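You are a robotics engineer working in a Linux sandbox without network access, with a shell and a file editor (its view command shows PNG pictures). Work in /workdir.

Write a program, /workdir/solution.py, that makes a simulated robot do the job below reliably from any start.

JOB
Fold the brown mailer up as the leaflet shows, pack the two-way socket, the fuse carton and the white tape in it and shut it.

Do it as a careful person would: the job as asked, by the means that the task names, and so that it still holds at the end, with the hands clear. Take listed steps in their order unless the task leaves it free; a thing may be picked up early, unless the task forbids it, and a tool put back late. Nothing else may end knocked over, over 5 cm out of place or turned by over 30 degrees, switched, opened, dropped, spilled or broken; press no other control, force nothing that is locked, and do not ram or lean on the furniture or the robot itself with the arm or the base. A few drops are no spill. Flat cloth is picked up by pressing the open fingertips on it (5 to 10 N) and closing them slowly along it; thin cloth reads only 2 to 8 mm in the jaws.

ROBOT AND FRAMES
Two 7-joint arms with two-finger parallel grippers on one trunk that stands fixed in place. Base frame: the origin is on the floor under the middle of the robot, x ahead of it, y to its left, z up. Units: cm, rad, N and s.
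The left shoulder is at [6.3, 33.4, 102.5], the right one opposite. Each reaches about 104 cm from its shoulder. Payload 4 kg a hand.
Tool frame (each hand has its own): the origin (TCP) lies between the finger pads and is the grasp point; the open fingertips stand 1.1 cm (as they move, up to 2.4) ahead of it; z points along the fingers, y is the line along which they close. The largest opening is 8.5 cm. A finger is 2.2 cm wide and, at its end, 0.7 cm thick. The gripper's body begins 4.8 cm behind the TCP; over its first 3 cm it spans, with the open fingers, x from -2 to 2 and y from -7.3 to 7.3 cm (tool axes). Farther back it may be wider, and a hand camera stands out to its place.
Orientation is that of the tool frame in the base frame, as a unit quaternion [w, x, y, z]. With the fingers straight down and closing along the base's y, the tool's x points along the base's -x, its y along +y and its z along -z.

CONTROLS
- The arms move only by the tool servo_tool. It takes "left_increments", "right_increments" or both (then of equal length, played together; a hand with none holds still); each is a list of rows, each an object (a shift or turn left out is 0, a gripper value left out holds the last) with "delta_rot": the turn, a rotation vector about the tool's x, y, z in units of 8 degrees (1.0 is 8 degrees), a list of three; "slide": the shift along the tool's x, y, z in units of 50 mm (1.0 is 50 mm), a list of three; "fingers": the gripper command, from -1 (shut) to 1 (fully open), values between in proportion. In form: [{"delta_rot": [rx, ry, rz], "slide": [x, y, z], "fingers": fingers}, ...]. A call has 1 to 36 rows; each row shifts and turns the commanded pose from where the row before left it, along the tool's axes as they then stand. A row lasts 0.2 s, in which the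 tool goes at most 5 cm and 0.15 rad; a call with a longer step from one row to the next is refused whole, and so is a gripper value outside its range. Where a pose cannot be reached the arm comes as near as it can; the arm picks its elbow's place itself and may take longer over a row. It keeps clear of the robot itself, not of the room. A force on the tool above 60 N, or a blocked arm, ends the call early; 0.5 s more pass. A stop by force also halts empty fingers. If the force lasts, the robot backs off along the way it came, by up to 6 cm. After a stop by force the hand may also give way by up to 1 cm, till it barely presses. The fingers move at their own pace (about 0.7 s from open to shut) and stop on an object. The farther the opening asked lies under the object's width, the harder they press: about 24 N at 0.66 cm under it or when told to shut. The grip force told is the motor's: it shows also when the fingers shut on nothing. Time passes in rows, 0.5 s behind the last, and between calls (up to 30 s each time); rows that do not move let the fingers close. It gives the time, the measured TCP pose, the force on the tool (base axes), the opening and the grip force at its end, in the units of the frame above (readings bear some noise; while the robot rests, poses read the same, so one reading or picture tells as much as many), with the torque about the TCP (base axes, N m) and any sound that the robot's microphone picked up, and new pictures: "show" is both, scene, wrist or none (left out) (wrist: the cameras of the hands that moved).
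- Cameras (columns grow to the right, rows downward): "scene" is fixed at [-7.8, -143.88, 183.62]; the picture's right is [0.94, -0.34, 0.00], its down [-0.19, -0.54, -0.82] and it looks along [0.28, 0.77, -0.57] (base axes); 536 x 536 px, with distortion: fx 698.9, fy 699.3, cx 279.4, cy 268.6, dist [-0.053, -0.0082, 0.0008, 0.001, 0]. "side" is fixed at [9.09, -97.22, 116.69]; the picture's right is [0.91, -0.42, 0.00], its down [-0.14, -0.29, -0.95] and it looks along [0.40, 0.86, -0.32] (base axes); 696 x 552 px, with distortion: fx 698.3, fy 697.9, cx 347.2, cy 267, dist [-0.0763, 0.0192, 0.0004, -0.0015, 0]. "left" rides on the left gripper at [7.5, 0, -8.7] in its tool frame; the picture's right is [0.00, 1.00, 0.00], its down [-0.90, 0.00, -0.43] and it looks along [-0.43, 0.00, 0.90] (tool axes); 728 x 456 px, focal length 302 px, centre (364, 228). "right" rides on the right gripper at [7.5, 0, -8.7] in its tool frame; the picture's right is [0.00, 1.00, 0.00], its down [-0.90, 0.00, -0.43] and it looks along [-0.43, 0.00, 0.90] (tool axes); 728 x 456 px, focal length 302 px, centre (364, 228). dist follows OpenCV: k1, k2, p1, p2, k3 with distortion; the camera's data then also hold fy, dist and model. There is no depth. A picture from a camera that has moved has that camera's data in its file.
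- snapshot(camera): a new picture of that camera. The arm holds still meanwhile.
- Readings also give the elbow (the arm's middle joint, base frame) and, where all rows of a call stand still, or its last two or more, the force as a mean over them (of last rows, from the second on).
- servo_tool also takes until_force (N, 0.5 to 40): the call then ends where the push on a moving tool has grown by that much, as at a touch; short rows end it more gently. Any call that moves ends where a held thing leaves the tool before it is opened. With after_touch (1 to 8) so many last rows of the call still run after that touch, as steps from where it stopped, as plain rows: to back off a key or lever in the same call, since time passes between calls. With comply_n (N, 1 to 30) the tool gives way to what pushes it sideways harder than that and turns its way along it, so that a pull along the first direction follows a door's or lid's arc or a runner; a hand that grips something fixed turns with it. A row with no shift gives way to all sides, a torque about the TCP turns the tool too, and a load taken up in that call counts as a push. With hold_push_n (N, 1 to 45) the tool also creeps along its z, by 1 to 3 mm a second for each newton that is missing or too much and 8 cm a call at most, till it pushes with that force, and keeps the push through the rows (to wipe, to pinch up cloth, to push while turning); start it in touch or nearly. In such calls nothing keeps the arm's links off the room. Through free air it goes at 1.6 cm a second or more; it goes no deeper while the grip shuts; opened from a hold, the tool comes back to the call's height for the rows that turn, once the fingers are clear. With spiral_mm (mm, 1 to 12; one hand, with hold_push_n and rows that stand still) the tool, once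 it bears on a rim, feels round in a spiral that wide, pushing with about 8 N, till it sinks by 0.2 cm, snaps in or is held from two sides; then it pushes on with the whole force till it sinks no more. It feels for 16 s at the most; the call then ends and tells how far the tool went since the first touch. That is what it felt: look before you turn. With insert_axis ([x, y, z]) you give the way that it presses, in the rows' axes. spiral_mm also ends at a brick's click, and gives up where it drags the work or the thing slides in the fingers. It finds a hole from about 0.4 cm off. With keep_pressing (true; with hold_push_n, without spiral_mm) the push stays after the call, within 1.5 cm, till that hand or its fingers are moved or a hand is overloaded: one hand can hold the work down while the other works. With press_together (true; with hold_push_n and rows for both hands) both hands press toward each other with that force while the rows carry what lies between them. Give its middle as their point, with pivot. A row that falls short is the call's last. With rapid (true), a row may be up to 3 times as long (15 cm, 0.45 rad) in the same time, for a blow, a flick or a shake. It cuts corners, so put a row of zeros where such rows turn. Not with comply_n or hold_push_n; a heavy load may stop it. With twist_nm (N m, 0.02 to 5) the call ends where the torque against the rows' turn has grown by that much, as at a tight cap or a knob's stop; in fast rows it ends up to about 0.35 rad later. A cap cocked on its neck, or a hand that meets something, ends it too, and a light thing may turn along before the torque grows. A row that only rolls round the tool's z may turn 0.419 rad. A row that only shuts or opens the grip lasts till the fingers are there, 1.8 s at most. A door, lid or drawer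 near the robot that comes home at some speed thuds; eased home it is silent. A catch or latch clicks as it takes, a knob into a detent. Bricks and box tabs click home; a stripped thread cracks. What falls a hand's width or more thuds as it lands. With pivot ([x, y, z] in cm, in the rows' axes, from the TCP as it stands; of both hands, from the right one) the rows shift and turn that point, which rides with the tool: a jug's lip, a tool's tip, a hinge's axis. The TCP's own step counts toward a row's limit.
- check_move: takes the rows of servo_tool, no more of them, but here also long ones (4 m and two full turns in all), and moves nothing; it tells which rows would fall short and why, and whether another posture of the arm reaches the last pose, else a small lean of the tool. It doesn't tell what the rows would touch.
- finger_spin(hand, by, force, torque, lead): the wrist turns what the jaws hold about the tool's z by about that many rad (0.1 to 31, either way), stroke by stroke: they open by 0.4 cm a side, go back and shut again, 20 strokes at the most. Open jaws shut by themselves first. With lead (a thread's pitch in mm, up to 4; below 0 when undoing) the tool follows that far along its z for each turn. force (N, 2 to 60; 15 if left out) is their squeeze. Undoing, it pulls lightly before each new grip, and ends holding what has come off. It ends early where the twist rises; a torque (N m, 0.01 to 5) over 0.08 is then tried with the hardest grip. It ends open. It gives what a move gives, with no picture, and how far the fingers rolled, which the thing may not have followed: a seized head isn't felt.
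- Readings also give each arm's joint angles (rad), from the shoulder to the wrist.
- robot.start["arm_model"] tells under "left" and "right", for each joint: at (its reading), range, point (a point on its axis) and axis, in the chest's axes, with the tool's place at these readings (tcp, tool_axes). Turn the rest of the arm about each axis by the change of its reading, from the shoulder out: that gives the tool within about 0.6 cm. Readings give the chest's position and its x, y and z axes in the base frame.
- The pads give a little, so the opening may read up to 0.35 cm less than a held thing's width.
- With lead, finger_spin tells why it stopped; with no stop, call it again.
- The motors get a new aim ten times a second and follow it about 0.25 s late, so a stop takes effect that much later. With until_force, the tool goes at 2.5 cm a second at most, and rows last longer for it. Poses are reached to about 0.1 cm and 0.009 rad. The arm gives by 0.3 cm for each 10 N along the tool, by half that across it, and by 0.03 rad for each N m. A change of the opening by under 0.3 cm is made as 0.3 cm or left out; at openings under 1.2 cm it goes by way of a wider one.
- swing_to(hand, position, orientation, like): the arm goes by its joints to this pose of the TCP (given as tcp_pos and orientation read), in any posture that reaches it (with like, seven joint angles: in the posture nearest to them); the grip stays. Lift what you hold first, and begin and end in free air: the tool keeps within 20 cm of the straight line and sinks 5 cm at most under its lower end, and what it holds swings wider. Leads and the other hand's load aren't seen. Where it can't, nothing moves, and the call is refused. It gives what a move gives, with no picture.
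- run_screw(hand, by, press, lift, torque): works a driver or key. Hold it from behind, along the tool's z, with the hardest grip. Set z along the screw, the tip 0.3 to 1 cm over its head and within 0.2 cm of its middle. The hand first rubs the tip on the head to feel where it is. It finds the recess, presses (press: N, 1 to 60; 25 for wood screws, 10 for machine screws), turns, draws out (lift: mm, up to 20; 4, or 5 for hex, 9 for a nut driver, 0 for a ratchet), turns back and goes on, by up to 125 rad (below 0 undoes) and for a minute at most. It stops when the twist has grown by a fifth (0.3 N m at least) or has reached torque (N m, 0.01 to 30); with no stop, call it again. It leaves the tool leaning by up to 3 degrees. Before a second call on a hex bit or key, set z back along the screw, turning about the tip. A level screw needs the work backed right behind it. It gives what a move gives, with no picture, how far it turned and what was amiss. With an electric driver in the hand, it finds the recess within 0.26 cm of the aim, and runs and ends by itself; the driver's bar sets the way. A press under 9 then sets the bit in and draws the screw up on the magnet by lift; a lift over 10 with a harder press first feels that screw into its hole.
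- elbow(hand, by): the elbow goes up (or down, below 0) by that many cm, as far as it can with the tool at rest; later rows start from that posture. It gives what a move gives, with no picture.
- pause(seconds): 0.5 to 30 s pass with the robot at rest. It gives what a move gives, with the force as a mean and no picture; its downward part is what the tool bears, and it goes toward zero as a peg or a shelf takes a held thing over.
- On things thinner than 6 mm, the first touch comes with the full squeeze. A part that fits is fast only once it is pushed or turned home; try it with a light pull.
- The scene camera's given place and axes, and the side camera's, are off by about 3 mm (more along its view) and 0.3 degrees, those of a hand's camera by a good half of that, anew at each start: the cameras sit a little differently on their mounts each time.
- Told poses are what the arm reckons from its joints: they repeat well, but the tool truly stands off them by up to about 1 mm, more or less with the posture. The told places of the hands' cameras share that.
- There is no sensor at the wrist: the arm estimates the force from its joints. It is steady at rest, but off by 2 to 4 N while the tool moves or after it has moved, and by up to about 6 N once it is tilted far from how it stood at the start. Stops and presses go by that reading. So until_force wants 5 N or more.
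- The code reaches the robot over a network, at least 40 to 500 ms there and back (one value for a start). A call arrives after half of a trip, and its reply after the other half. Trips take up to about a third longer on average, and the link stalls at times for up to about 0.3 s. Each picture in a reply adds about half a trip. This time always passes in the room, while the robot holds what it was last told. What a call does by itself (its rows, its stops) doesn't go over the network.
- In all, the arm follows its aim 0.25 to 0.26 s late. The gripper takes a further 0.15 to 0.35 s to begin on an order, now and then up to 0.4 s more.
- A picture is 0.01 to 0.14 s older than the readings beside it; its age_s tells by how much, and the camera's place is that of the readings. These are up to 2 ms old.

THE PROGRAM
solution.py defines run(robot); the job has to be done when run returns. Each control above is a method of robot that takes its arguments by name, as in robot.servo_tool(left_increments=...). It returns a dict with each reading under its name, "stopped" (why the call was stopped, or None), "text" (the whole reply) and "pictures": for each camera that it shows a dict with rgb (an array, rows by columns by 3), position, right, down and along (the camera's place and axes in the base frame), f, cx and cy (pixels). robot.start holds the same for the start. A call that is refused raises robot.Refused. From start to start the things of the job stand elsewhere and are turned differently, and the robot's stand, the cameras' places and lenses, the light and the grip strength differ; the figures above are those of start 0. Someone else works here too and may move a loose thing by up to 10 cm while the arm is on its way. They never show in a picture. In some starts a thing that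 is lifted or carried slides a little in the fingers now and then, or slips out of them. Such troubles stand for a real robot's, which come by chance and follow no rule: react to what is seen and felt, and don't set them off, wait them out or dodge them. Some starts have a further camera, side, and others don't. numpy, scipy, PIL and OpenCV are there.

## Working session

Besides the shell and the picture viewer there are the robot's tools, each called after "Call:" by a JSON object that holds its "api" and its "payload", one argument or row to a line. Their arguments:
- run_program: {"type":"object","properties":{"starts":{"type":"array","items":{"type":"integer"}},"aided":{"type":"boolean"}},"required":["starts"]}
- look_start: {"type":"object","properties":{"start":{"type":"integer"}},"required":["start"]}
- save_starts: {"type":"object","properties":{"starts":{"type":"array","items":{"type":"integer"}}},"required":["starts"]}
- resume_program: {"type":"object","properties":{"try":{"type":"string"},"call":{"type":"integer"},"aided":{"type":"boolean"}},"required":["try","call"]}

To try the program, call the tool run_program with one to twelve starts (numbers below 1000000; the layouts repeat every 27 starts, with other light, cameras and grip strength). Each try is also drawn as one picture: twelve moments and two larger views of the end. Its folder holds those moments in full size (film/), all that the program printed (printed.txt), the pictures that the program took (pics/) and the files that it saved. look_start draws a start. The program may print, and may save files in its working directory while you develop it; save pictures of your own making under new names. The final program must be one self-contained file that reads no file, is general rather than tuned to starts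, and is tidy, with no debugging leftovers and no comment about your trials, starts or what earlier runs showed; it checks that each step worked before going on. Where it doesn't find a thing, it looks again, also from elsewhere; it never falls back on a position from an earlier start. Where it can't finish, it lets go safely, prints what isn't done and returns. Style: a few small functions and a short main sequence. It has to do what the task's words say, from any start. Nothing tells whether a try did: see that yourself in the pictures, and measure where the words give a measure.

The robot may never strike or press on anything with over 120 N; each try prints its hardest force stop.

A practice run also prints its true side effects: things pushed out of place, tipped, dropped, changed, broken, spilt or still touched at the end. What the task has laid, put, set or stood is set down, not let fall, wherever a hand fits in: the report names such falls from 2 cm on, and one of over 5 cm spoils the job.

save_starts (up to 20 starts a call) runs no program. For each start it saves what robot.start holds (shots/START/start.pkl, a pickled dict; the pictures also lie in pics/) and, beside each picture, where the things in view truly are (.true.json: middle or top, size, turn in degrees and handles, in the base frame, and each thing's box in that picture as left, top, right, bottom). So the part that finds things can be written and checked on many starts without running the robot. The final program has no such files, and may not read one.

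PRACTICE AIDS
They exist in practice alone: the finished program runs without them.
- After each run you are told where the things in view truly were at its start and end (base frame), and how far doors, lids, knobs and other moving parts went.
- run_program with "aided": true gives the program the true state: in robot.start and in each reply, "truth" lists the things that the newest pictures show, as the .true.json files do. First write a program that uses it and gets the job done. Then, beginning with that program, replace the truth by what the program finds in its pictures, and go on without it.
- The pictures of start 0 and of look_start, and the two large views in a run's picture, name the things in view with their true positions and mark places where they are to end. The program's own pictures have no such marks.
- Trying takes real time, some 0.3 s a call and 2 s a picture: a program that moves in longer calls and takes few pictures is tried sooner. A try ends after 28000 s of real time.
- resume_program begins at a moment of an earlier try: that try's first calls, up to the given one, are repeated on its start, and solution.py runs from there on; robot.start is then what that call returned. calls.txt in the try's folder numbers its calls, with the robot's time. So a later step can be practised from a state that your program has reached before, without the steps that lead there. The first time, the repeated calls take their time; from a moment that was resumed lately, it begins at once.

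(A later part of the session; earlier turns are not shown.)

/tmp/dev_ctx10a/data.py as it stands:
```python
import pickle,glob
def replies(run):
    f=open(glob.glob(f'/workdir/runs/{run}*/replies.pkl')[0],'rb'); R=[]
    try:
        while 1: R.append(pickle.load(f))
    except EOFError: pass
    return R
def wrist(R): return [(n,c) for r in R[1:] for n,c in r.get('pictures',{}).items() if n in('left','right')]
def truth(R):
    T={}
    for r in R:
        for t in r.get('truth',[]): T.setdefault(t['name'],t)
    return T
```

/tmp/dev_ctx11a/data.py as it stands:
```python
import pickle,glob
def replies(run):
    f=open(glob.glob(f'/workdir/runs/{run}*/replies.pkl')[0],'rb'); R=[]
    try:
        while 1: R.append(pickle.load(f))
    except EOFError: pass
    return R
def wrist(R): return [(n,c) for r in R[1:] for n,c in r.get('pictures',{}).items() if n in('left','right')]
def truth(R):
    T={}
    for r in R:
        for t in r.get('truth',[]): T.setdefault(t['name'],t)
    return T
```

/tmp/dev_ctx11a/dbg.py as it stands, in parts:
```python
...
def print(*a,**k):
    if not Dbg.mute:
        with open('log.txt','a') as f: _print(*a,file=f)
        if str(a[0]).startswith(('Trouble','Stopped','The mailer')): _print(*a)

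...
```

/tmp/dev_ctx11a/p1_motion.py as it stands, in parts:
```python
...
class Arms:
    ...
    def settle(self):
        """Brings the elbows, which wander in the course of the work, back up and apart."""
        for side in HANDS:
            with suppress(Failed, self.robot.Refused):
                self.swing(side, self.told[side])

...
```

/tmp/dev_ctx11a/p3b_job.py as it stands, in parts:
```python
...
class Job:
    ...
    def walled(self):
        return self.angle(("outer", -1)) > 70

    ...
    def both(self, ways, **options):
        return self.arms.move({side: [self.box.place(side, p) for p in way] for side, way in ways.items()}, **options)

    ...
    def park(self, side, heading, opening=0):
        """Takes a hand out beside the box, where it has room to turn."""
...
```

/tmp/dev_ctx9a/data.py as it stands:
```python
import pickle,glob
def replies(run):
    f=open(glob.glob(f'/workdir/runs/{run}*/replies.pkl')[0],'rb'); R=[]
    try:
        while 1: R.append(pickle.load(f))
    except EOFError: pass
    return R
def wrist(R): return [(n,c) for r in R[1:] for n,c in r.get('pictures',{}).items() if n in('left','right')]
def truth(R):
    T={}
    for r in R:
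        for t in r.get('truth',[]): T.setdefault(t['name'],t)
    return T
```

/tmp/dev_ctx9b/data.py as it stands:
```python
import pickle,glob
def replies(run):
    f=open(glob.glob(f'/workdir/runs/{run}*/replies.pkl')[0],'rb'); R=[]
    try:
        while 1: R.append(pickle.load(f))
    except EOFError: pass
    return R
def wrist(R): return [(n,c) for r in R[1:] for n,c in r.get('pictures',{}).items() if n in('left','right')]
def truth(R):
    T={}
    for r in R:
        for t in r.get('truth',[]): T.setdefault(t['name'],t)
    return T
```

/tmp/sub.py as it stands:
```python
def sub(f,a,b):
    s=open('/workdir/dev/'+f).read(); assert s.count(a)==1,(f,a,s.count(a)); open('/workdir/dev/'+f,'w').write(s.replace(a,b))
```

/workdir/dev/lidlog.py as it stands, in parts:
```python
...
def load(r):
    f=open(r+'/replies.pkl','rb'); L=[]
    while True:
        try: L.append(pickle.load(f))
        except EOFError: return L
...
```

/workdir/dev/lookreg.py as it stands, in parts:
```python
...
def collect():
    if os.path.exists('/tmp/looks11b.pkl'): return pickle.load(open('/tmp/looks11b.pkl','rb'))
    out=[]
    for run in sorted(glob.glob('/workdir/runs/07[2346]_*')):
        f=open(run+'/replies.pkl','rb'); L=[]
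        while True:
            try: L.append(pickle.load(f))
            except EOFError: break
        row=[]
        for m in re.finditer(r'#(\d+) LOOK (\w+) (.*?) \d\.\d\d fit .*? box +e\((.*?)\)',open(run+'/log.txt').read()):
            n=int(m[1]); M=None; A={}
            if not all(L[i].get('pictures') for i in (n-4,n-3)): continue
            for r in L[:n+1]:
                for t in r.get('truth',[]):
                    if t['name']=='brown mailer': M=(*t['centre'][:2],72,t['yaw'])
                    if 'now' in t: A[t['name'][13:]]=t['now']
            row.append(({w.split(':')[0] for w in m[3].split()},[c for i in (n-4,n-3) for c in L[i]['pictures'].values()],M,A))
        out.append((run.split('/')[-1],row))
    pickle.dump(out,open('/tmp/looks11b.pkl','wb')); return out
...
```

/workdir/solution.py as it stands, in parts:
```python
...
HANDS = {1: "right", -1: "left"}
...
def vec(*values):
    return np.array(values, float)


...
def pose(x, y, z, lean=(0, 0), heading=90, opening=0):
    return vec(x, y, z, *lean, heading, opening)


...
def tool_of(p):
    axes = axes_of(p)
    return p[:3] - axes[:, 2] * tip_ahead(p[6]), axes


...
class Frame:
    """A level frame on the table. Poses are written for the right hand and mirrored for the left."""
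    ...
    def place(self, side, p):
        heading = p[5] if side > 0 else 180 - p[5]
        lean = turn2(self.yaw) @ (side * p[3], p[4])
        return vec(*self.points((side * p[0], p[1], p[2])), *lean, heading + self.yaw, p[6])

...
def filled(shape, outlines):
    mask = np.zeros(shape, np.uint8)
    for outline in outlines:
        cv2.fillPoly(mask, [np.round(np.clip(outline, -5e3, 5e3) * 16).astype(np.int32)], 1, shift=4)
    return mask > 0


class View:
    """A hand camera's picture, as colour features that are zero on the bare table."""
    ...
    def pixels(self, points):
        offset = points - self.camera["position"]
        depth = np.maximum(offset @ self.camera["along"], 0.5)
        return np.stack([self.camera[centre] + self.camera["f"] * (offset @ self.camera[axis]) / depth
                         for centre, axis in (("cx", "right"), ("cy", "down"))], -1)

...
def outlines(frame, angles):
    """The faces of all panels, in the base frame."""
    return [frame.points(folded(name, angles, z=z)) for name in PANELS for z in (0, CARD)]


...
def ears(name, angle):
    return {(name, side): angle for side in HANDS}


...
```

```bash
cd /workdir/dev; grep -n -A22 "^def fit_mailer" p3_see.py; grep -n -B1 -A12 "def look(self" p3b_job.py; grep -n -A18 "^def find_mailer" p3b_job.py; cat final
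```

```text
134:def fit_mailer(views, frame, angles, free=()):
135-    """The frame and the angles of the free creases at which the mailer's shape fits the pictures best."""
136-    def changed(by):
137-        return (Frame(*(frame.origin + (*by[:2], 0)), frame.yaw + 4 * by[2]),
138-                {**angles, **{name: angles.get(name, 0) + 12 * turn for name, turn in zip(free, by[3:])}})
139-
140-    def score(by):
141-        return cover(views, *changed(by))[0] - 15 * np.abs(by[3:]).sum()
142-    units = np.eye(3 + len(free))
143-    by, best = 0 * units[0], -np.inf
144-    for step, ways in [(0.8, units), (0.4, units), (6.4, units[3:]), (3.2, units[3:]), (1.6, units[3:]),
145-                       *[(0.8 / 2 ** i, units) for i in range(5)]]:
146-        while True:
147-            near = [by, *(by + step * ways), *(by - step * ways)]
148-            top, trial = max(zip(map(score, near), near), key=lambda pair: pair[0])
149-            if top <= best:
150-                break
151-            by, best = trial, top
152-    return changed(by)
153-
154-
155-def find_blank(views):
156-    """The frame of the flat blank, or None."""
33-
34:    def look(self):
35-        """Pictures of the mailer from both sides."""
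36-        eye = pose(17, 5, 30, (35, 0), 0) if self.walled() else pose(21, 0, 28, (18, 0), 0)
37-        for side in HANDS:
38-            self.park(side, None)
39-        self.both({side: [pose(27, -3, 20, heading=0), eye] for side in HANDS})
40-        views = [self.view(side) for side in HANDS]
41-        self.arms.settle()
42-        self.both({side: [pose(27, -3, 20, heading=0)] for side in HANDS})
43-        return views
44-
45-    def wait(self, seconds):
46-        self.arms.note(self.robot.pause(seconds=seconds))
123:def find_mailer(job, wanted):
124-    """The mailer's frame and the angles of its creases, seen from close by or else from high up."""
125-    def fitted(guess):
126-        frame, seen = fit_mailer(views, job.box, guess, [*{"lid": 0, **wanted}])
127-        return *cover(views, frame, seen), frame, seen
128-    hoped = {**job.angles, **wanted}
129-    lids = job.angle("lid"), hoped.get("lid", 0)
130-    for look in (job.look, lambda: survey(job, SPREADS[0])):
131-        views = look()
132-        fit = fitted(hoped)
133-        score, area, frame, seen = fit if bent(fit[3], wanted) else max(fit, fitted(job.angles), key=lambda f: f[0])
134-        report(job, frame, seen, wanted, score / area, bent(seen, wanted))  #dev
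135-        if score > (0.6 if job.walled() else 0.8) * area and min(lids) - 35 < seen["lid"] < max(lids) + 35:
136-            return frame, seen
137-    raise Failed("the mailer does not lie as it should")
138-
139-
140-def bent(seen, wanted):
141-    return all(seen[name] > angle - (LID_SLACK if name == "lid" else SLACK)
#!/bin/bash
cd /workdir/dev; cat p0_head.py p1_motion.py p2_model.py p3_see.py p3b_job.py p5_lay.py p4_fold.py p6_pack.py p6b_lid.py p7_main.py | grep -v '#dev$' | sed 's/ and not Dbg.dry//' > ../solution.py
python3 -m py_compile ../solution.py; grep -n 'Dbg' ../solution.py
```

```bash
cd /workdir; cat > /tmp/eye.py <<'E'
import sys; sys.path.insert(0,'/workdir')
from solution import *
box=Frame(53,0,72,-90)
def view(side,p):
    tcp,ax=tool_of(box.place(side,p))
    c=dict(rgb=np.full((456,728,3),(100,140,100),np.uint8)+np.random.default_rng(0).integers(0,5,(456,728,3)).astype(np.uint8),position=tcp+ax@vec(7.5,0,-8.7),right=ax@vec(0,1,0),down=ax@vec(-.9,0,-.43),along=ax@vec(-.43,0,.9),f=302,cx=364,cy=228)
    return View(c,0)
A={'front':89,'back':90,'lid':0,'tuck':62,('wing',-1):0,('wing',1):0}
for s in HANDS:
    for n in ('outer','top','inner','front ear','back ear'): A[n,s]=90
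def mask(v,a): return filled(v.card.shape,[v.pixels(o) for o in outlines(box,a)])&(v.clear>0)
ims=[]
for eye in [pose(17,5,30,(35,0),0),pose(17,2,30,(35,0),0),pose(17,0,30,(35,0),0),pose(17,-3,30,(35,0),0),pose(21,-3,24,(45,0),0),pose(21,0,28,(18,0),0),pose(27,-3,20,(0,0),0),pose(22,-3,22,(35,0),0)]:
    V=[view(s,eye) for s in HANDS]
    def d(a,b): return sum((mask(v,{**A,**a})^mask(v,{**A,**b})).sum() for v in V)
    print(eye,'area',sum(mask(v,A).sum() for v in V),'wing',d({},{('wing',1):92}),'wing60',d({('wing',1):50},{('wing',1):92}),'ridge',d({},{'lid':8,'tuck':30}),'t90',d({},{'tuck':90}),'lid',d({'lid':90,'tuck':90,**ears('wing',90)},{'lid':83,'tuck':90,**ears('wing',90)}))
    a,b=mask(V[0],A),mask(V[0],{**A,('wing',1):92}); ims.append(np.uint8(np.dstack([b*200+(V[0].clear==0)*50,b*200,a*250]))[:330,200:530])
cv2.imwrite('/tmp/o.png',np.vstack([np.hstack(ims[:4]),np.hstack(ims[4:])]))
E
python3 /tmp/eye.py
```

```text
[17.  5. 30. 35.  0.  0.  0.] area 35671 wing 121 wing60 0 ridge 1818 t90 297 lid 274
[17.  2. 30. 35.  0.  0.  0.] area 37856 wing 769 wing60 0 ridge 5215 t90 454 lid 173
[17.  0. 30. 35.  0.  0.  0.] area 39763 wing 1226 wing60 100 ridge 5695 t90 767 lid 166
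[17. -3. 30. 35.  0.  0.  0.] area 42711 wing 2291 wing60 407 ridge 6118 t90 1418 lid 170
[21. -3. 24. 45.  0.  0.  0.] area 39880 wing 3092 wing60 397 ridge 4310 t90 1077 lid 236
[21.  0. 28. 18.  0.  0.  0.] area 18662 wing 724 wing60 0 ridge 2037 t90 0 lid 0
[27. -3. 20.  0.  0.  0.  0.] area 0 wing 0 wing60 0 ridge 0 t90 0 lid 0
[22. -3. 22. 35.  0.  0.  0.] area 31470 wing 1664 wing60 56 ridge 2799 t90 1 lid 0
```

View /tmp/o.png

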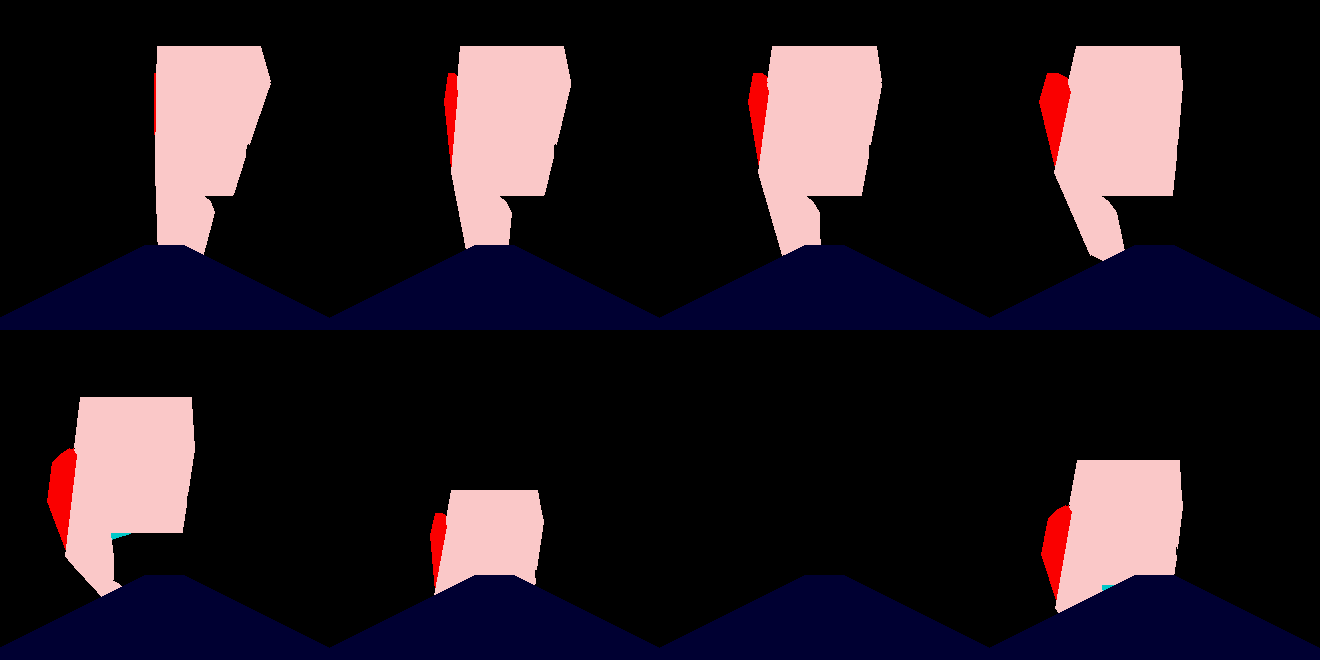

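```bash
cd /workdir/dev; python3 - <<'E'
import sys; sys.path.insert(0,'/tmp')
from sub import sub
sub('p3_see.py','''    for step, ways in [(0.8, units), (0.4, units), (6.4, units[3:]), (3.2, units[3:]), (1.6, units[3:]),
                       *[(0.8 / 2 ** i, units) for i in range(5)]]:
''','''    for step, ways in [(0.8, units[:3]), (0.4, units[:3]), (0.2, units), (0.1, units),
                       *[(step, units[3:]) for step in (9, 6.4, 3.2, 1.6)], *[(0.8 / 2 ** i, units) for i in range(5)]]:
''')
sub('p3b_job.py','''        eye = pose(17, 5, 30, (35, 0), 0) if self.walled() else pose(21, 0, 28, (18, 0), 0)
        for side in HANDS:
            self.park(side, None)
        self.both({side: [pose(27, -3, 20, heading=0), eye] for side in HANDS})
        views = [self.view(side) for side in HANDS]
''','''        eyes = [pose(17, v, 30, (35, 0), 0) for v in (-3, 5)] if self.walled() else [pose(21, 0, 28, (18, 0), 0)]
        way, views = [pose(27, -3, 20, heading=0)], []
        for side in HANDS:
            self.park(side, None)
        for eye in eyes:
            self.both({side: [eye] if views else [*way, eye] for side in HANDS})
            views += [self.view(side) for side in HANDS]
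''')
sub('p3b_job.py','''        self.arms.settle()
        self.both({side: [pose(27, -3, 20, heading=0)] for side in HANDS})
''','''        self.arms.settle()
        self.both({side: way for side in HANDS})
''')
E
cd ..; dev/final; OMP_NUM_THREADS=1 python3 dev/lookreg.py | grep -v "wing', 'undone"
```

```text
fold the front wall   true   n=16 e<=0.38 lid:-2..1 front:89..91 rfe:-25..-16 lfe:-27..-18
fold the back wall    true   n=16 e<=0.41 lid:-1..4 back:89..91 lw:10..14 rbe:-27..-19 lbe:-25..-19
fold the back wall    undone n=16 e<=0.42 lid:-2..1 back:0..1 lw:-3..4 rbe:-5..7 lbe:-5..5
fold the right ears   true   n=16 e<=0.42 lid:-14..-5 front:81..83 rfe:88..88 rbe:88..88
fold the right ears   undone n=16 e<=0.38 lid:1..7 front:80..87 rfe:-25..-16 rbe:-23..-18
fold the left ears    true   n=16 e<=0.36 lid:-16..-8 front:81..84 lfe:88..88 lbe:88..88
fold the left ears    undone n=16 e<=0.40 lid:-14..-5 front:80..83 lfe:-28..-18 lbe:-29..-24
square the walls up   true   n=16 e<=0.44 lid:-16..-12 front:90..91 lw:-5..-2
fold the right wall   true   n=16 e<=0.39 lid:-17..-12 ro:89..107 rt:90..90 ri:90..90
fold the right wall   undone n=16 e<=0.39 lid:-16..-12 ro:-18..5 rt:-2..32 ri:-4..382
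fold the left wall    true   n=16 e<=0.43 lid:-14..-10 lo:90..115 lt:90..90 li:90..99
fold the left wall    undone n=16 e<=0.50 lid:-17..-12 lo:-22..5 lt:-52..34 li:-2..382
place the box         true   n=16 e<=0.48 lid:-14..-11
fold the tuck flap    true   n=15 e<=0.44 lid:0..4 tuck:56..64
fold the tuck flap    undone n=15 e<=0.48 lid:-14..-10 tuck:-5..1
fold the right wing   true   n=15 e<=0.51 lid:0..4 rw:92..92
fold the right wing   undone n=15 e<=0.52 lid:0..3 rw:92..92
fold the left wing    true   n=15 e<=0.50 lid:1..3 lw:92..92
fold the left wing    undone n=15 e<=0.38 lid:1..4 lw:92..92
shut the lid          true   n=15 e<=0.49 lid:89..90 tuck:90..90
shut the lid          undone n=15 e<=0.47 lid:1..55 tuck:53..62
250.48350977897644
```

```bash
cd /workdir; dev/all; sed -i "s#/tmp/looks11b.pkl#/tmp/looks11c.pkl#g; s#07\[2346\]_\*#079_*#; s#\[c for i in (n-4,n-3) for c in L\[i\]\['pictures'\].values()\]#[c for i in (n-7,n-6,n-4,n-3) for c in (L[i].get('pictures') or {}).values()]#" dev/lookreg.py; grep -n "n-7" dev/lookreg.py | wc -l
```

```text
1
```

Call:
{"api": "run_program", "payload": {
  "starts": [1089,1097,1081,1080,1082,1105],
  "aided": true
}}

```text
start 1089: the program ran to its end; ended at 1379 s after 545 calls; force stops 0; side effects: none; picture: runs/079_start1089/film.png
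truly, at the start (base frame, cm): brown mailer middle [50.7, 4.1, 72.1], turned -56.0 degrees; two-way socket middle [45.3, -21.3, 73.0], turned -160.0 degrees; brown mailer inside top [51.1, 4.3, 72.3], turned -56.0 degrees; fuse carton middle [55.9, -26.1, 72.9], turned 22.0 degrees; white tape middle [64.0, 32.6, 72.9], turned 168.0 degrees; brown mailer right front ear middle [50.2, -10.7, 72.1], turned to -0.0 degrees (shut 90.0, open 0.0); brown mailer right inner wall middle [61.8, -12.5, 72.1], turned to 0.0 degrees (shut 90.0, open 0.0); brown mailer right wall top middle [59.9, -9.6, 72.1], turned to 0.0 degrees (shut 90.0, open 0.0); brown mailer right outer wall middle [58.0, -6.7, 72.1], turned to -0.0 degrees (shut 90.0, open 0.0); brown mailer left back ear middle [51.3, 18.9, 72.1], turned to 0.0 degrees (shut 90.0, open 0.0); brown mailer left outer wall middle [43.5, 14.9, 72.1], turned to -0.0 degrees (shut 90.0, open 0.0); brown mailer left lid wing middle [59.2, 23.0, 72.1], turned to 0.0 degrees (shut 90.0, open 0.0); brown mailer left wall top middle [41.6, 17.8, 72.1], turned to 0.0 degrees (shut 90.0, open 0.0); brown mailer back wall middle [58.1, 9.0, 72.1], turned to -0.0 degrees (shut 90.0, open 0.0); brown mailer left inner wall middle [39.7, 20.7, 72.1], turned to 0.0 degrees (shut 90.0, open 0.0); brown mailer front wall middle [43.4, -0.8, 72.1], turned to 0.0 degrees (shut 90.0, open 0.0)
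truly, at the end (base frame, cm): brown mailer middle [53.0, -0.9, 72.1], turned -90.0 degrees; two-way socket middle [52.9, -6.8, 73.3], turned 0.0 degrees; brown mailer inside top [53.4, -0.9, 72.3], turned -90.0 degrees; fuse carton middle [52.9, 4.8, 73.2], turned -178.0 degrees; white tape middle [52.8, -1.0, 73.2], turned -15.0 degrees; red plug shell middle [64.9, 57.9, 74.2], turned -90.0 degrees
truly, parts that move: brown mailer right front ear turns from 90 (shut) to 0 (open) degrees: -0 at the start, -49.6 to 150.1 on the way, 89.5 at the end; brown mailer right inner wall turns from 90 (shut) to 0 (open) degrees: 0 at the start, 0 to 140.1 on the way, 88.2 at the end; brown mailer right wall top turns from 90 (shut) to 0 (open) degrees: 0 at the start, -0.7 to 93.1 on the way, 91.2 at the end; brown mailer right outer wall turns from 90 (shut) to 0 (open) degrees: -0 at the start, -0.1 to 90.5 on the way, 89.6 at the end; brown mailer left back ear turns from 90 (shut) to 0 (open) degrees: 0 at the start, -48.7 to 146.4 on the way, 89.5 at the end; brown mailer left outer wall turns from 90 (shut) to 0 (open) degrees: -0 at the start, -0 to 90.5 on the way, 89.6 at the end; brown mailer left lid wing turns from 90 (shut) to 0 (open) degrees: 0 at the start, -20.8 to 154.5 on the way, 91.3 at the end; brown mailer left wall top turns from 90 (shut) to 0 (open) degrees: 0 at the start, 0 to 93.8 on the way, 90.8 at the end
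The mailer is folded, packed and shut.

start 1097: the program ran to its end; ended at 1381 s after 523 calls; force stops 0; side effects: none; picture: runs/079_start1097/film.png
truly, at the start (base frame, cm): brown mailer middle [48.2, -1.7, 72.1], turned -118.0 degrees; two-way socket middle [47.2, -25.2, 73.0], turned 45.0 degrees; brown mailer inside top [48.6, -1.9, 72.3], turned -118.0 degrees; fuse carton middle [55.7, -37.8, 72.9], turned -172.0 degrees; white tape middle [70.2, 15.9, 72.9], turned 44.0 degrees; brown mailer left outer wall middle [54.4, 9.7, 72.1], turned to -0.0 degrees (shut 90.0, open 0.0); brown mailer left wall top middle [56.1, 12.7, 72.1], turned to 0.0 degrees (shut 90.0, open 0.0); brown mailer left inner wall middle [57.7, 15.8, 72.1], turned to 0.0 degrees (shut 90.0, open 0.0); brown mailer left front ear middle [46.3, 12.9, 72.1], turned to -0.0 degrees (shut 90.0, open 0.0); brown mailer left back ear middle [61.6, 4.7, 72.1], turned to 0.0 degrees (shut 90.0, open 0.0); brown mailer front wall middle [40.5, 2.4, 72.1], turned to 0.0 degrees (shut 90.0, open 0.0); brown mailer back wall middle [56.0, -5.9, 72.1], turned to -0.0 degrees (shut 90.0, open 0.0); brown mailer left lid wing middle [68.9, -0.4, 72.1], turned to 0.0 degrees (shut 90.0, open 0.0); brown mailer right lid wing middle [58.4, -19.8, 72.1], turned to 0.0 degrees (shut 90.0, open 0.0); brown mailer right back ear middle [50.1, -16.4, 72.1], turned to 0.0 degrees (shut 90.0, open 0.0); brown mailer lid middle [63.6, -10.1, 72.1], turned to -0.0 degrees (shut 90.0, open 0.0)
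truly, at the end (base frame, cm): brown mailer middle [52.9, 0.0, 72.1], turned -90.0 degrees; two-way socket middle [53.1, -6.0, 73.3], turned 179.0 degrees; brown mailer inside top [53.3, 0.0, 72.3], turned -90.0 degrees; fuse carton middle [53.1, 5.7, 73.2], turned 1.0 degrees; white tape middle [53.1, -0.2, 73.2], turned -140.0 degrees
truly, parts that move: brown mailer left outer wall turns from 90 (shut) to 0 (open) degrees: -0 at the start, -0 to 90.5 on the way, 89.6 at the end; brown mailer left wall top turns from 90 (shut) to 0 (open) degrees: 0 at the start, 0 to 94 on the way, 90.5 at the end; brown mailer left inner wall turns from 90 (shut) to 0 (open) degrees: 0 at the start, 0 to 139.2 on the way, 88.8 at the end; brown mailer left front ear turns from 90 (shut) to 0 (open) degrees: -0 at the start, -47.9 to 151.1 on the way, 89.5 at the end; brown mailer left back ear turns from 90 (shut) to 0 (open) degrees: 0 at the start, -47.8 to 143.3 on the way, 89.5 at the end; brown mailer front wall turns from 90 (shut) to 0 (open) degrees: 0 at the start, 0 to 151.9 on the way, 89.2 at the end; brown mailer back wall turns from 90 (shut) to 0 (open) degrees: -0 at the start, -0 to 153.1 on the way, 91.1 at the end; brown mailer left lid wing turns from 90 (shut) to 0 (open) degrees: 0 at the start, -21.2 to 155.9 on the way, 92.5 at the end
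The mailer is folded, packed and shut.

start 1081: the program ran to its end; ended at 1533 s after 612 calls; force stops 0; side effects: none; picture: runs/079_start1081/film.png
truly, at the start (base frame, cm): brown mailer middle [47.3, 12.0, 72.2], turned -94.0 degrees; two-way socket middle [40.6, -16.3, 73.0], turned 0.0 degrees; brown mailer inside top [47.7, 12.0, 72.3], turned -94.0 degrees; fuse carton middle [57.7, -16.9, 72.9], turned 133.0 degrees; white tape middle [58.2, 37.5, 72.9], turned 35.0 degrees; brown mailer right inner wall middle [46.0, -7.8, 72.2], turned to -0.0 degrees (shut 90.0, open 0.0); brown mailer right wall top middle [46.3, -4.4, 72.2], turned to -0.0 degrees (shut 90.0, open 0.0); brown mailer right back ear middle [55.2, -0.5, 72.2], turned to -0.0 degrees (shut 90.0, open 0.0); brown mailer right outer wall middle [46.5, -0.9, 72.2], turned to 0.0 degrees (shut 90.0, open 0.0); brown mailer right lid wing middle [64.1, -0.1, 72.2], turned to -0.0 degrees (shut 90.0, open 0.0); brown mailer left inner wall middle [48.5, 31.9, 72.2], turned to -0.0 degrees (shut 90.0, open 0.0); brown mailer left wall top middle [48.3, 28.5, 72.2], turned to -0.0 degrees (shut 90.0, open 0.0); brown mailer left outer wall middle [48.1, 25.0, 72.2], turned to 0.0 degrees (shut 90.0, open 0.0); brown mailer right front ear middle [37.9, 0.6, 72.2], turned to -0.0 degrees (shut 90.0, open 0.0); brown mailer left back ear middle [56.7, 23.5, 72.2], turned to -0.0 degrees (shut 90.0, open 0.0); brown mailer back wall middle [56.1, 11.5, 72.2], turned to 0.0 degrees (shut 90.0, open 0.0)
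truly, at the end (base frame, cm): brown mailer middle [53.0, 0.0, 72.1], turned -90.0 degrees; two-way socket middle [54.2, -5.8, 73.3], turned 179.0 degrees; brown mailer inside top [53.4, 0.0, 72.3], turned -90.0 degrees; fuse carton middle [53.7, 5.9, 73.2], turned 1.0 degrees; white tape middle [53.8, 0.0, 73.2], turned -148.0 degrees
truly, parts that move: brown mailer right inner wall turns from 90 (shut) to 0 (open) degrees: -0 at the start, -0 to 139.5 on the way, 87.5 at the end; brown mailer right wall top turns from 90 (shut) to 0 (open) degrees: -0 at the start, -0.7 to 93.9 on the way, 91.9 at the end; brown mailer right back ear turns from 90 (shut) to 0 (open) degrees: -0 at the start, -42.1 to 146.8 on the way, 89.5 at the end; brown mailer right outer wall turns from 90 (shut) to 0 (open) degrees: 0 at the start, 0 to 90.5 on the way, 89.6 at the end; brown mailer right lid wing turns from 90 (shut) to 0 (open) degrees: -0 at the start, -0 to 158.3 on the way, 92.2 at the end; brown mailer left inner wall turns from 90 (shut) to 0 (open) degrees: -0 at the start, -0 to 139.6 on the way, 90.3 at the end; brown mailer left wall top turns from 90 (shut) to 0 (open) degrees: -0 at the start, -0.6 to 92.2 on the way, 89.1 at the end; brown mailer left outer wall turns from 90 (shut) to 0 (open) degrees: 0 at the start, 0 to 90.5 on the way, 89.6 at the end
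The mailer is folded, packed and shut.

start 1080: the program ran to its end; ended at 507 s after 191 calls; force stops 0; side effects: none; picture: runs/079_start1080/film.png
truly, at the start (base frame, cm): brown mailer middle [31.0, -16.2, 72.1], turned -93.0 degrees; two-way socket middle [53.8, -25.4, 73.3], turned -116.0 degrees; brown mailer inside top [31.4, -16.2, 72.3], turned -93.0 degrees; fuse carton middle [64.7, -31.7, 72.9], turned 77.0 degrees; white tape middle [44.8, 14.1, 72.9], turned -154.0 degrees; brown mailer left inner wall middle [32.2, 3.7, 72.2], turned to -0.0 degrees (shut 90.0, open 0.0); brown mailer left wall top middle [32.0, 0.3, 72.2], turned to -0.0 degrees (shut 90.0, open 0.0); brown mailer left back ear middle [40.4, -4.7, 72.2], turned to 0.0 degrees (shut 90.0, open 0.0); brown mailer left outer wall middle [31.8, -3.2, 72.2], turned to -0.0 degrees (shut 90.0, open 0.0); brown mailer left lid wing middle [49.1, -6.2, 72.1], turned to 0.0 degrees (shut 90.0, open 0.0); brown mailer left front ear middle [23.1, -3.7, 72.2], turned to -0.0 degrees (shut 90.0, open 0.0); brown mailer back wall middle [39.8, -16.7, 72.1], turned to -0.0 degrees (shut 90.0, open 0.0); brown mailer right lid wing middle [47.9, -28.2, 72.1], turned to 0.0 degrees (shut 90.0, open 0.0); brown mailer lid middle [48.5, -17.2, 72.1], turned to -0.0 degrees (shut 90.0, open 0.0); brown mailer front wall middle [22.3, -15.7, 72.1], turned to 0.0 degrees (shut 90.0, open 0.0); brown mailer right back ear middle [39.0, -28.7, 72.1], turned to 0.0 degrees (shut 90.0, open 0.0)
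truly, at the end (base frame, cm): brown mailer middle [36.7, -0.4, 72.1], turned -89.0 degrees; two-way socket middle [55.0, -34.2, 73.0], turned -116.0 degrees; brown mailer inside top [37.1, -0.4, 72.3], turned -89.0 degrees; fuse carton middle [64.7, -31.7, 72.9], turned 77.0 degrees; white tape middle [45.4, 29.6, 72.9], turned -154.0 degrees; brown mailer right lid wing middle [43.8, -11.3, 83.9], turned to 0.2 degrees (shut 90.0, open 0.0); brown mailer right inner wall middle [37.0, -20.3, 72.2], turned to 0.6 degrees (shut 90.0, open 0.0); brown mailer right wall top middle [37.0, -16.8, 72.2], turned to 0.0 degrees (shut 90.0, open 0.0); brown mailer right front ear middle [33.2, -10.0, 75.5], turned to 88.1 degrees (shut 90.0, open 0.0); brown mailer left inner wall middle [36.4, 19.6, 72.2], turned to -0.0 degrees (shut 90.0, open 0.0); brown mailer left front ear middle [29.5, 11.4, 75.0], turned to -20.2 degrees (shut 90.0, open 0.0); brown mailer right outer wall middle [36.9, -13.4, 72.2], turned to 0.1 degrees (shut 90.0, open 0.0); brown mailer right back ear middle [40.4, -10.0, 75.4], turned to 85.0 degrees (shut 90.0, open 0.0); brown mailer left wall top middle [36.4, 16.1, 72.2], turned to -0.0 degrees (shut 90.0, open 0.0); brown mailer left lid wing middle [42.9, 10.7, 84.0], turned to 14.1 degrees (shut 90.0, open 0.0); brown mailer tuck flap middle [44.5, -0.2, 92.1], turned to 0.1 degrees (shut 90.0, open 0.0)
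truly, parts that move: brown mailer left inner wall turns from 90 (shut) to 0 (open) degrees: -0 at the start, -0 to -0 on the way, -0 at the end; brown mailer left wall top turns from 90 (shut) to 0 (open) degrees: -0 at the start, -0 to -0 on the way, -0 at the end; brown mailer left back ear turns from 90 (shut) to 0 (open) degrees: 0 at the start, -48.6 to 146.4 on the way, 87 at the end; brown mailer left outer wall turns from 90 (shut) to 0 (open) degrees: -0 at the start, -0 to 0.2 on the way, 0 at the end; brown mailer left lid wing turns from 90 (shut) to 0 (open) degrees: 0 at the start, 0 to 34.9 on the way, 14.1 at the end; brown mailer left front ear turns from 90 (shut) to 0 (open) degrees: -0 at the start, -41 to -0 on the way, -20.2 at the end; brown mailer back wall turns from 90 (shut) to 0 (open) degrees: -0 at the start, -0 to 153.3 on the way, 83.7 at the end; brown mailer right lid wing turns from 90 (shut) to 0 (open) degrees: 0 at the start, 0 to 0.2 on the way, 0.2 at the end
Trouble: a pose is out of reach
Stopped: a pose is out of reach. Not done: fold the left ears, square the walls up, fold the right wall, fold the left wall, place the box, pack the two-way socket, pack the fuse carton, pack the white tape, fold the tuck flap, fold the right wing, fold the left wing, shut the lid, draw the hands back.

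start 1082: the program ran to its end; ended at 1498 s after 588 calls; force stops 0; side effects: none; picture: runs/079_start1082/film.png
truly, at the start (base frame, cm): brown mailer middle [42.0, -11.5, 72.1], turned -106.0 degrees; two-way socket middle [38.9, -41.6, 73.0], turned 117.0 degrees; brown mailer inside top [42.4, -11.6, 72.3], turned -106.0 degrees; fuse carton middle [53.1, -37.4, 72.9], turned -174.0 degrees; white tape middle [59.7, 2.7, 72.9], turned -115.0 degrees; brown mailer left front ear middle [37.0, 2.5, 72.1], turned to -0.0 degrees (shut 90.0, open 0.0); brown mailer left outer wall middle [45.6, 1.0, 72.1], turned to -0.0 degrees (shut 90.0, open 0.0); brown mailer left wall top middle [46.6, 4.4, 72.1], turned to 0.0 degrees (shut 90.0, open 0.0); brown mailer front wall middle [33.6, -9.0, 72.1], turned to 0.0 degrees (shut 90.0, open 0.0); brown mailer left inner wall middle [47.5, 7.7, 72.1], turned to 0.0 degrees (shut 90.0, open 0.0); brown mailer right inner wall middle [36.5, -30.6, 72.1], turned to 0.0 degrees (shut 90.0, open 0.0); brown mailer left back ear middle [53.7, -2.3, 72.1], turned to 0.0 degrees (shut 90.0, open 0.0); brown mailer right wall top middle [37.4, -27.3, 72.1], turned to 0.0 degrees (shut 90.0, open 0.0); brown mailer right back ear middle [47.0, -25.4, 72.1], turned to 0.0 degrees (shut 90.0, open 0.0); brown mailer back wall middle [50.5, -13.9, 72.1], turned to -0.0 degrees (shut 90.0, open 0.0); brown mailer right lid wing middle [55.8, -26.9, 72.1], turned to 0.0 degrees (shut 90.0, open 0.0)
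truly, at the end (base frame, cm): brown mailer middle [53.0, 0.1, 72.1], turned -90.0 degrees; two-way socket middle [53.4, -5.8, 73.3], turned 179.0 degrees; brown mailer inside top [53.4, 0.1, 72.3], turned -90.0 degrees; fuse carton middle [53.2, 5.5, 73.2], turned 1.0 degrees; white tape middle [53.5, 0.0, 73.2], turned 72.0 degrees; red plug shell middle [59.9, 47.9, 74.2], turned -90.0 degrees; green plug shell middle [59.9, 55.1, 74.2], turned -50.0 degrees; yellow plug shell middle [67.1, 47.9, 74.2], turned -70.0 degrees; blue plug shell middle [67.1, 55.1, 74.2], turned -30.0 degrees
truly, parts that move: brown mailer left front ear turns from 90 (shut) to 0 (open) degrees: -0 at the start, -45.9 to 148.7 on the way, 89.5 at the end; brown mailer left outer wall turns from 90 (shut) to 0 (open) degrees: -0 at the start, -0 to 90.5 on the way, 89.6 at the end; brown mailer left wall top turns from 90 (shut) to 0 (open) degrees: 0 at the start, 0 to 91 on the way, 88 at the end; brown mailer front wall turns from 90 (shut) to 0 (open) degrees: 0 at the start, 0 to 151.3 on the way, 89.2 at the end; brown mailer left inner wall turns from 90 (shut) to 0 (open) degrees: 0 at the start, 0 to 139.7 on the way, 91.3 at the end; brown mailer right inner wall turns from 90 (shut) to 0 (open) degrees: 0 at the start, 0 to 138.4 on the way, 88 at the end; brown mailer left back ear turns from 90 (shut) to 0 (open) degrees: 0 at the start, -47.9 to 145.6 on the way, 89.5 at the end; brown mailer right wall top turns from 90 (shut) to 0 (open) degrees: 0 at the start, -0.6 to 93.2 on the way, 91.3 at the end
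The mailer is folded, packed and shut.

start 1105: the program ran to its end; ended at 1432 s after 526 calls; force stops 0; side effects: none; picture: runs/079_start1105/film.png
truly, at the start (base frame, cm): brown mailer middle [37.2, 3.7, 72.1], turned -62.0 degrees; two-way socket middle [65.1, -32.5, 73.0], turned 41.0 degrees; brown mailer inside top [37.6, 3.9, 72.3], turned -62.0 degrees; fuse carton middle [62.4, -18.4, 72.9], turned 82.0 degrees; white tape middle [58.3, 31.0, 72.9], turned 99.0 degrees; brown mailer left lid wing middle [47.5, 21.7, 72.1], turned to 0.0 degrees (shut 90.0, open 0.0); brown mailer lid middle [52.6, 11.9, 72.1], turned to -0.0 degrees (shut 90.0, open 0.0); brown mailer tuck flap middle [59.9, 15.8, 72.1], turned to -0.0 degrees (shut 90.0, open 0.0); brown mailer left back ear middle [39.2, 18.4, 72.1], turned to 0.0 degrees (shut 90.0, open 0.0); brown mailer back wall middle [45.0, 7.9, 72.1], turned to -0.0 degrees (shut 90.0, open 0.0); brown mailer right inner wall middle [46.6, -13.8, 72.1], turned to 0.0 degrees (shut 90.0, open 0.0); brown mailer right wall top middle [45.0, -10.8, 72.1], turned to 0.0 degrees (shut 90.0, open 0.0); brown mailer right outer wall middle [43.3, -7.7, 72.1], turned to -0.0 degrees (shut 90.0, open 0.0); brown mailer right front ear middle [35.2, -10.9, 72.1], turned to -0.0 degrees (shut 90.0, open 0.0); brown mailer right lid wing middle [57.8, 2.2, 72.1], turned to 0.0 degrees (shut 90.0, open 0.0); brown mailer left outer wall middle [31.1, 15.2, 72.1], turned to -0.0 degrees (shut 90.0, open 0.0)
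truly, at the end (base frame, cm): brown mailer middle [53.0, -1.0, 72.1], turned -90.0 degrees; two-way socket middle [54.1, -7.0, 73.3], turned 0.0 degrees; brown mailer inside top [53.4, -1.0, 72.3], turned -90.0 degrees; fuse carton middle [53.9, 5.0, 73.2], turned 0.0 degrees; white tape middle [53.7, -1.0, 73.2], turned -84.0 degrees; red plug shell middle [59.8, 57.9, 74.2], turned -90.0 degrees; green plug shell middle [59.8, 65.2, 74.2], turned -50.0 degrees; yellow plug shell middle [67.1, 57.9, 74.2], turned -70.0 degrees
truly, parts that move: brown mailer left lid wing turns from 90 (shut) to 0 (open) degrees: 0 at the start, -21.2 to 156.5 on the way, 93.4 at the end; brown mailer lid turns from 90 (shut) to 0 (open) degrees: -0 at the start, -30.6 to 89.5 on the way, 89.5 at the end; brown mailer tuck flap turns from 90 (shut) to 0 (open) degrees: -0 at the start, -0 to 118.9 on the way, 90.1 at the end; brown mailer left back ear turns from 90 (shut) to 0 (open) degrees: 0 at the start, -46.7 to 149 on the way, 89.5 at the end; brown mailer back wall turns from 90 (shut) to 0 (open) degrees: -0 at the start, -0 to 152.7 on the way, 91.1 at the end; brown mailer right inner wall turns from 90 (shut) to 0 (open) degrees: 0 at the start, 0 to 136.5 on the way, 87.5 at the end; brown mailer right wall top turns from 90 (shut) to 0 (open) degrees: 0 at the start, -0.7 to 93.9 on the way, 91.9 at the end; brown mailer right outer wall turns from 90 (shut) to 0 (open) degrees: -0 at the start, -0 to 90.5 on the way, 89.6 at the end
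The mailer is folded, packed and shut.
```

```bash
cd /workdir; dev/lg 079 | grep -vE "in hand|pinch|as much|look_for|pick .*True"; tail -8 runs/079_start1080/log.txt | cut -c1-400; cat dev/elb.py; python3 - <<'E'
import pickle,numpy as np
np.set_printoptions(precision=2,suppress=True,linewidth=200)
f=open('/workdir/runs/079_start1080/replies.pkl','rb'); L=[]
while True:
    try: L.append(pickle.load(f))
    except EOFError: break
for i in range(168,len(L)):
    r=L[i]
    if 'left_tcp_pos' in r: print(i,np.array(r['left_tcp_pos']),np.array(r['left_joint angles']),np.array(r['left_elbow']),[l[:300] for l in r['text'].split('\n') if 'reach' in l or 'stopped' in l])
print(L[0]['arm_model']['left']['range'])
E
```

```text
== 079_start1080
#64 slide_blank (30.9,-16.1,-93)(36.6,-0.0,-90)(36.6,-0.0,-90)
Trouble: a pose is out of reach
Stopped: a pose is out of reach. Not done: fold the left ears, square the walls up, fold the right wall, fold the left wall, place the box, pack the socket, pack the cart
== 079_start1081
#64 slide_blank (47.4,11.9,-93)(45.1,-0.0,-90)(45.1,-0.0,-90)
  !! ['stopped in row 22 (left hand): the held thing left the tool; 
#366 put_in False
  !! ['stopped in row 16 (left hand): the held thing left the tool; 
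#405 put_in False
The mailer is folded, packed and shut.
== 079_start1082
#42 slide_blank (42.1,-11.4,-106)(41.3,-0.0,-90)(41.3,-0.0,-90)
  !! ['stopped in row 3 (right hand): the held thing left the tool; 
  !! ['stopped in row 6 (right hand): the held thing left the tool; 
#318 put_in False
  !! ['stopped in row 19 (right hand): the held thing left the tool; 
#358 put_in False
The mailer is folded, packed and shut.
== 079_start1089
#43 pick right carton False w=6.48
#84 slide_blank (50.6,4.1,-56)(44.7,-0.0,-90)(44.7,-0.0,-90)
The mailer is folded, packed and shut.
== 079_start1097
#64 slide_blank (48.0,-1.8,-119)(44.0,-0.0,-90)(44.0,-0.0,-90)
The mailer is folded, packed and shut.
== 079_start1105
#64 slide_blank (37.3,3.9,-62)(40.8,-0.0,-90)(40.8,-0.0,-90)
The mailer is folded, packed and shut.
#76 read_scene (36.3,0.1,-90) e(-0.10,0.05,0.6) edge 22 two-(55.0,-34.0,244) fuse(64.6,-31.6,78) whit(45.4,29.7,-10)
prise -0.36 -0.15
#103 LOOK ok lid:0 front:90 rfe:-20 lfe:-21 0.96 fit  e(-0.08,-0.15,1.0) box  e(-0.08,0.25,-1.4) M(0.0,0.0) y0 fw=89 lfe=-20 rfe=-20
prise -0.23 -0.01
#145 LOOK ok lid:1 back:91 lw:14 rbe:-26 lbe:-24 0.96 fit  e(-0.17,-0.10,0.2) box  e(0.13,-0.30,1.0) M(-0.1,-0.1) y-1 lbe=-25 lfe=-20 lwing=14 rbe=-25 rfe=-20
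#171 LOOK ok lid:-7 front:82 rfe:88 rbe:88 0.96 fit  e(0.03,-0.15,0.8) box  e(-0.17,-0.10,0.2) M(-0.1,0.2) y-0 lfe=-20 lwing=14 rbe=85 rfe=88
Trouble: a pose is out of reach
Stopped: a pose is out of reach. Not done: fold the left ears, square the walls up, fold the right wall, fold the left wall, place the box, pack the two-way socket, pack the fuse carton, pack the white tape, fold the tuck flap, fold the right wing, fold the left wing, shut the lid, draw the hands back.
import sys; sys.path.insert(0,'/workdir/dev')
import numpy as np
from data import *
from scipy.spatial.transform import Rotation as Rot
np.set_printoptions(precision=1,suppress=True,linewidth=200)
R=replies(sys.argv[1]); h=sys.argv[4]
for i in range(int(sys.argv[2]),min(int(sys.argv[3]),len(R))):
    r=R[i]
    if h+'_elbow' not in r or r.get('pictures'): continue
    w,x,y,z=r[h+'_orientation']; a=Rot.from_quat([x,y,z,w]).as_matrix()[:,0]
    print(i,np.array(r[h+'_tcp_pos']),round(np.degrees(np.arctan2(a[1],a[0]))),'e',np.array(r[h+'_elbow']).round(),'q3 %.1f q7 %.2f'%(r[h+'_joint angles'][2],r[h+'_joint angles'][6]),(r.get('stopped') or '')[:50])
169 [ 36.08  21.31 102.36] [-0.05  0.04 -0.12  1.95 -0.34  1.15 -1.52] [  7.39  33.6  144.52] []
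170 [ 36.08  21.31 102.36] [-0.05  0.04 -0.12  1.95 -0.34  1.15 -1.52] [  7.39  33.6  144.52] []
171 [32.97 26.5  94.43] [ 0.05  0.07 -0.18  2.15  0.01  0.92 -1.83] [  8.92  33.4  144.5 ] []
172 [32.98 26.5  94.45] [ 0.05  0.07 -0.18  2.15  0.01  0.92 -1.83] [  8.92  33.4  144.5 ] []
173 [32.98 26.5  94.45] [ 0.05  0.07 -0.18  2.15  0.01  0.92 -1.83] [  8.92  33.4  144.5 ] []
174 [32.89 26.46 86.42] [-0.12  0.27 -0.42  2.29  0.2   0.61  0.56] [ 16.9   34.89 143.1 ] []
175 [32.97 26.41 86.37] [ 0.09  0.25 -0.17  2.3   0.07  0.6  -0.34] [ 16.3   32.59 143.29] []
176 [32.95 26.44 86.37] [ 0.09  0.25 -0.17  2.3   0.07  0.6  -0.34] [ 16.3   32.59 143.29] []
177 [32.94 26.43 86.38] [ 0.09  0.25 -0.17  2.3   0.07  0.6  -0.34] [ 16.3   32.59 143.29] []
178 [32.93 26.44 86.38] [ 0.09  0.25 -0.17  2.3   0.07  0.6  -0.34] [ 16.3   32.59 143.29] []
179 [47.34 16.96 78.73] [-0.81  1.29 -0.82  1.89 -0.45  0.58  0.74] [ 33.21  62.8  114.4 ] []
180 [38.69  8.31 75.96] [-0.92  1.87 -1.13  2.44 -0.4  -0.56  0.83] [29.82 65.59 90.71] []
181 [38.71  8.3  75.94] [-0.92  1.87 -1.13  2.44 -0.4  -0.56  0.83] [29.79 65.61 90.59] []
182 [38.18 12.94 75.88] [-0.99  1.59 -0.96  2.31 -0.46 -0.07  0.9 ] [ 28.3   68.69 102.01] []
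183 [37.93 20.96 78.87] [-1.15  1.35 -0.87  2.26 -0.43  0.28  0.87] [ 22.09  70.7  112.  ] []
184 [25.31 16.18 78.67] [-1.45  2.2  -1.48  2.52  1.47  1.06 -1.01] [ 9.2  67.21 78.19] []
185 [25.28 16.19 78.57] [-1.44  2.2  -1.48  2.52  1.48  1.06 -1.01] [ 9.29 67.31 78.31] ['left hand out of reach, approached as far as the arm can: row 1 (row 1: joint 2, 4 at its end (1 is at the shoulder); short by 0.6 cm and 0.0 rad)']
186 [25.3  16.18 78.57] [-1.44  2.2  -1.48  2.52  1.48  1.06 -1.01] [ 9.29 67.31 78.31] []
187 [25.06 21.52 84.33] [-1.55  1.84 -1.53  2.49  1.05  0.89 -0.76] [ 5.81 73.7  91.69] []
188 [25.07 21.48 84.32] [-1.54  1.85 -1.53  2.49  1.05  0.89 -0.76] [ 5.89 73.68 91.69] []
189 [25.12 26.8  85.31] [-1.43  1.09 -1.53  2.53  0.83  0.67 -0.76] [ 10.    69.82 122.38] ['left hand out of reach, approached as far as the arm can: row 4 (row 4: joint 4 at its end (1 is at the shoulder); short by 0.6 cm and 0.07 rad)']
190 [25.12 26.78 85.31] [-1.43  1.1  -1.53  2.53  0.83  0.67 -0.76] [ 10.    69.9  122.29] []
191 [24.98 30.28 93.24] [-1.64  1.09 -1.87  2.36  0.53  1.02 -0.61] [  2.1   69.91 122.41] []
[[-3.05433, 3.05433], [-2.19911, 2.19911], [-3.05433, 3.05433], [0.03491, 2.53073], [-3.05433, 3.05433], [-2.04204, 2.04204], [-3.05433, 3.05433]]
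```

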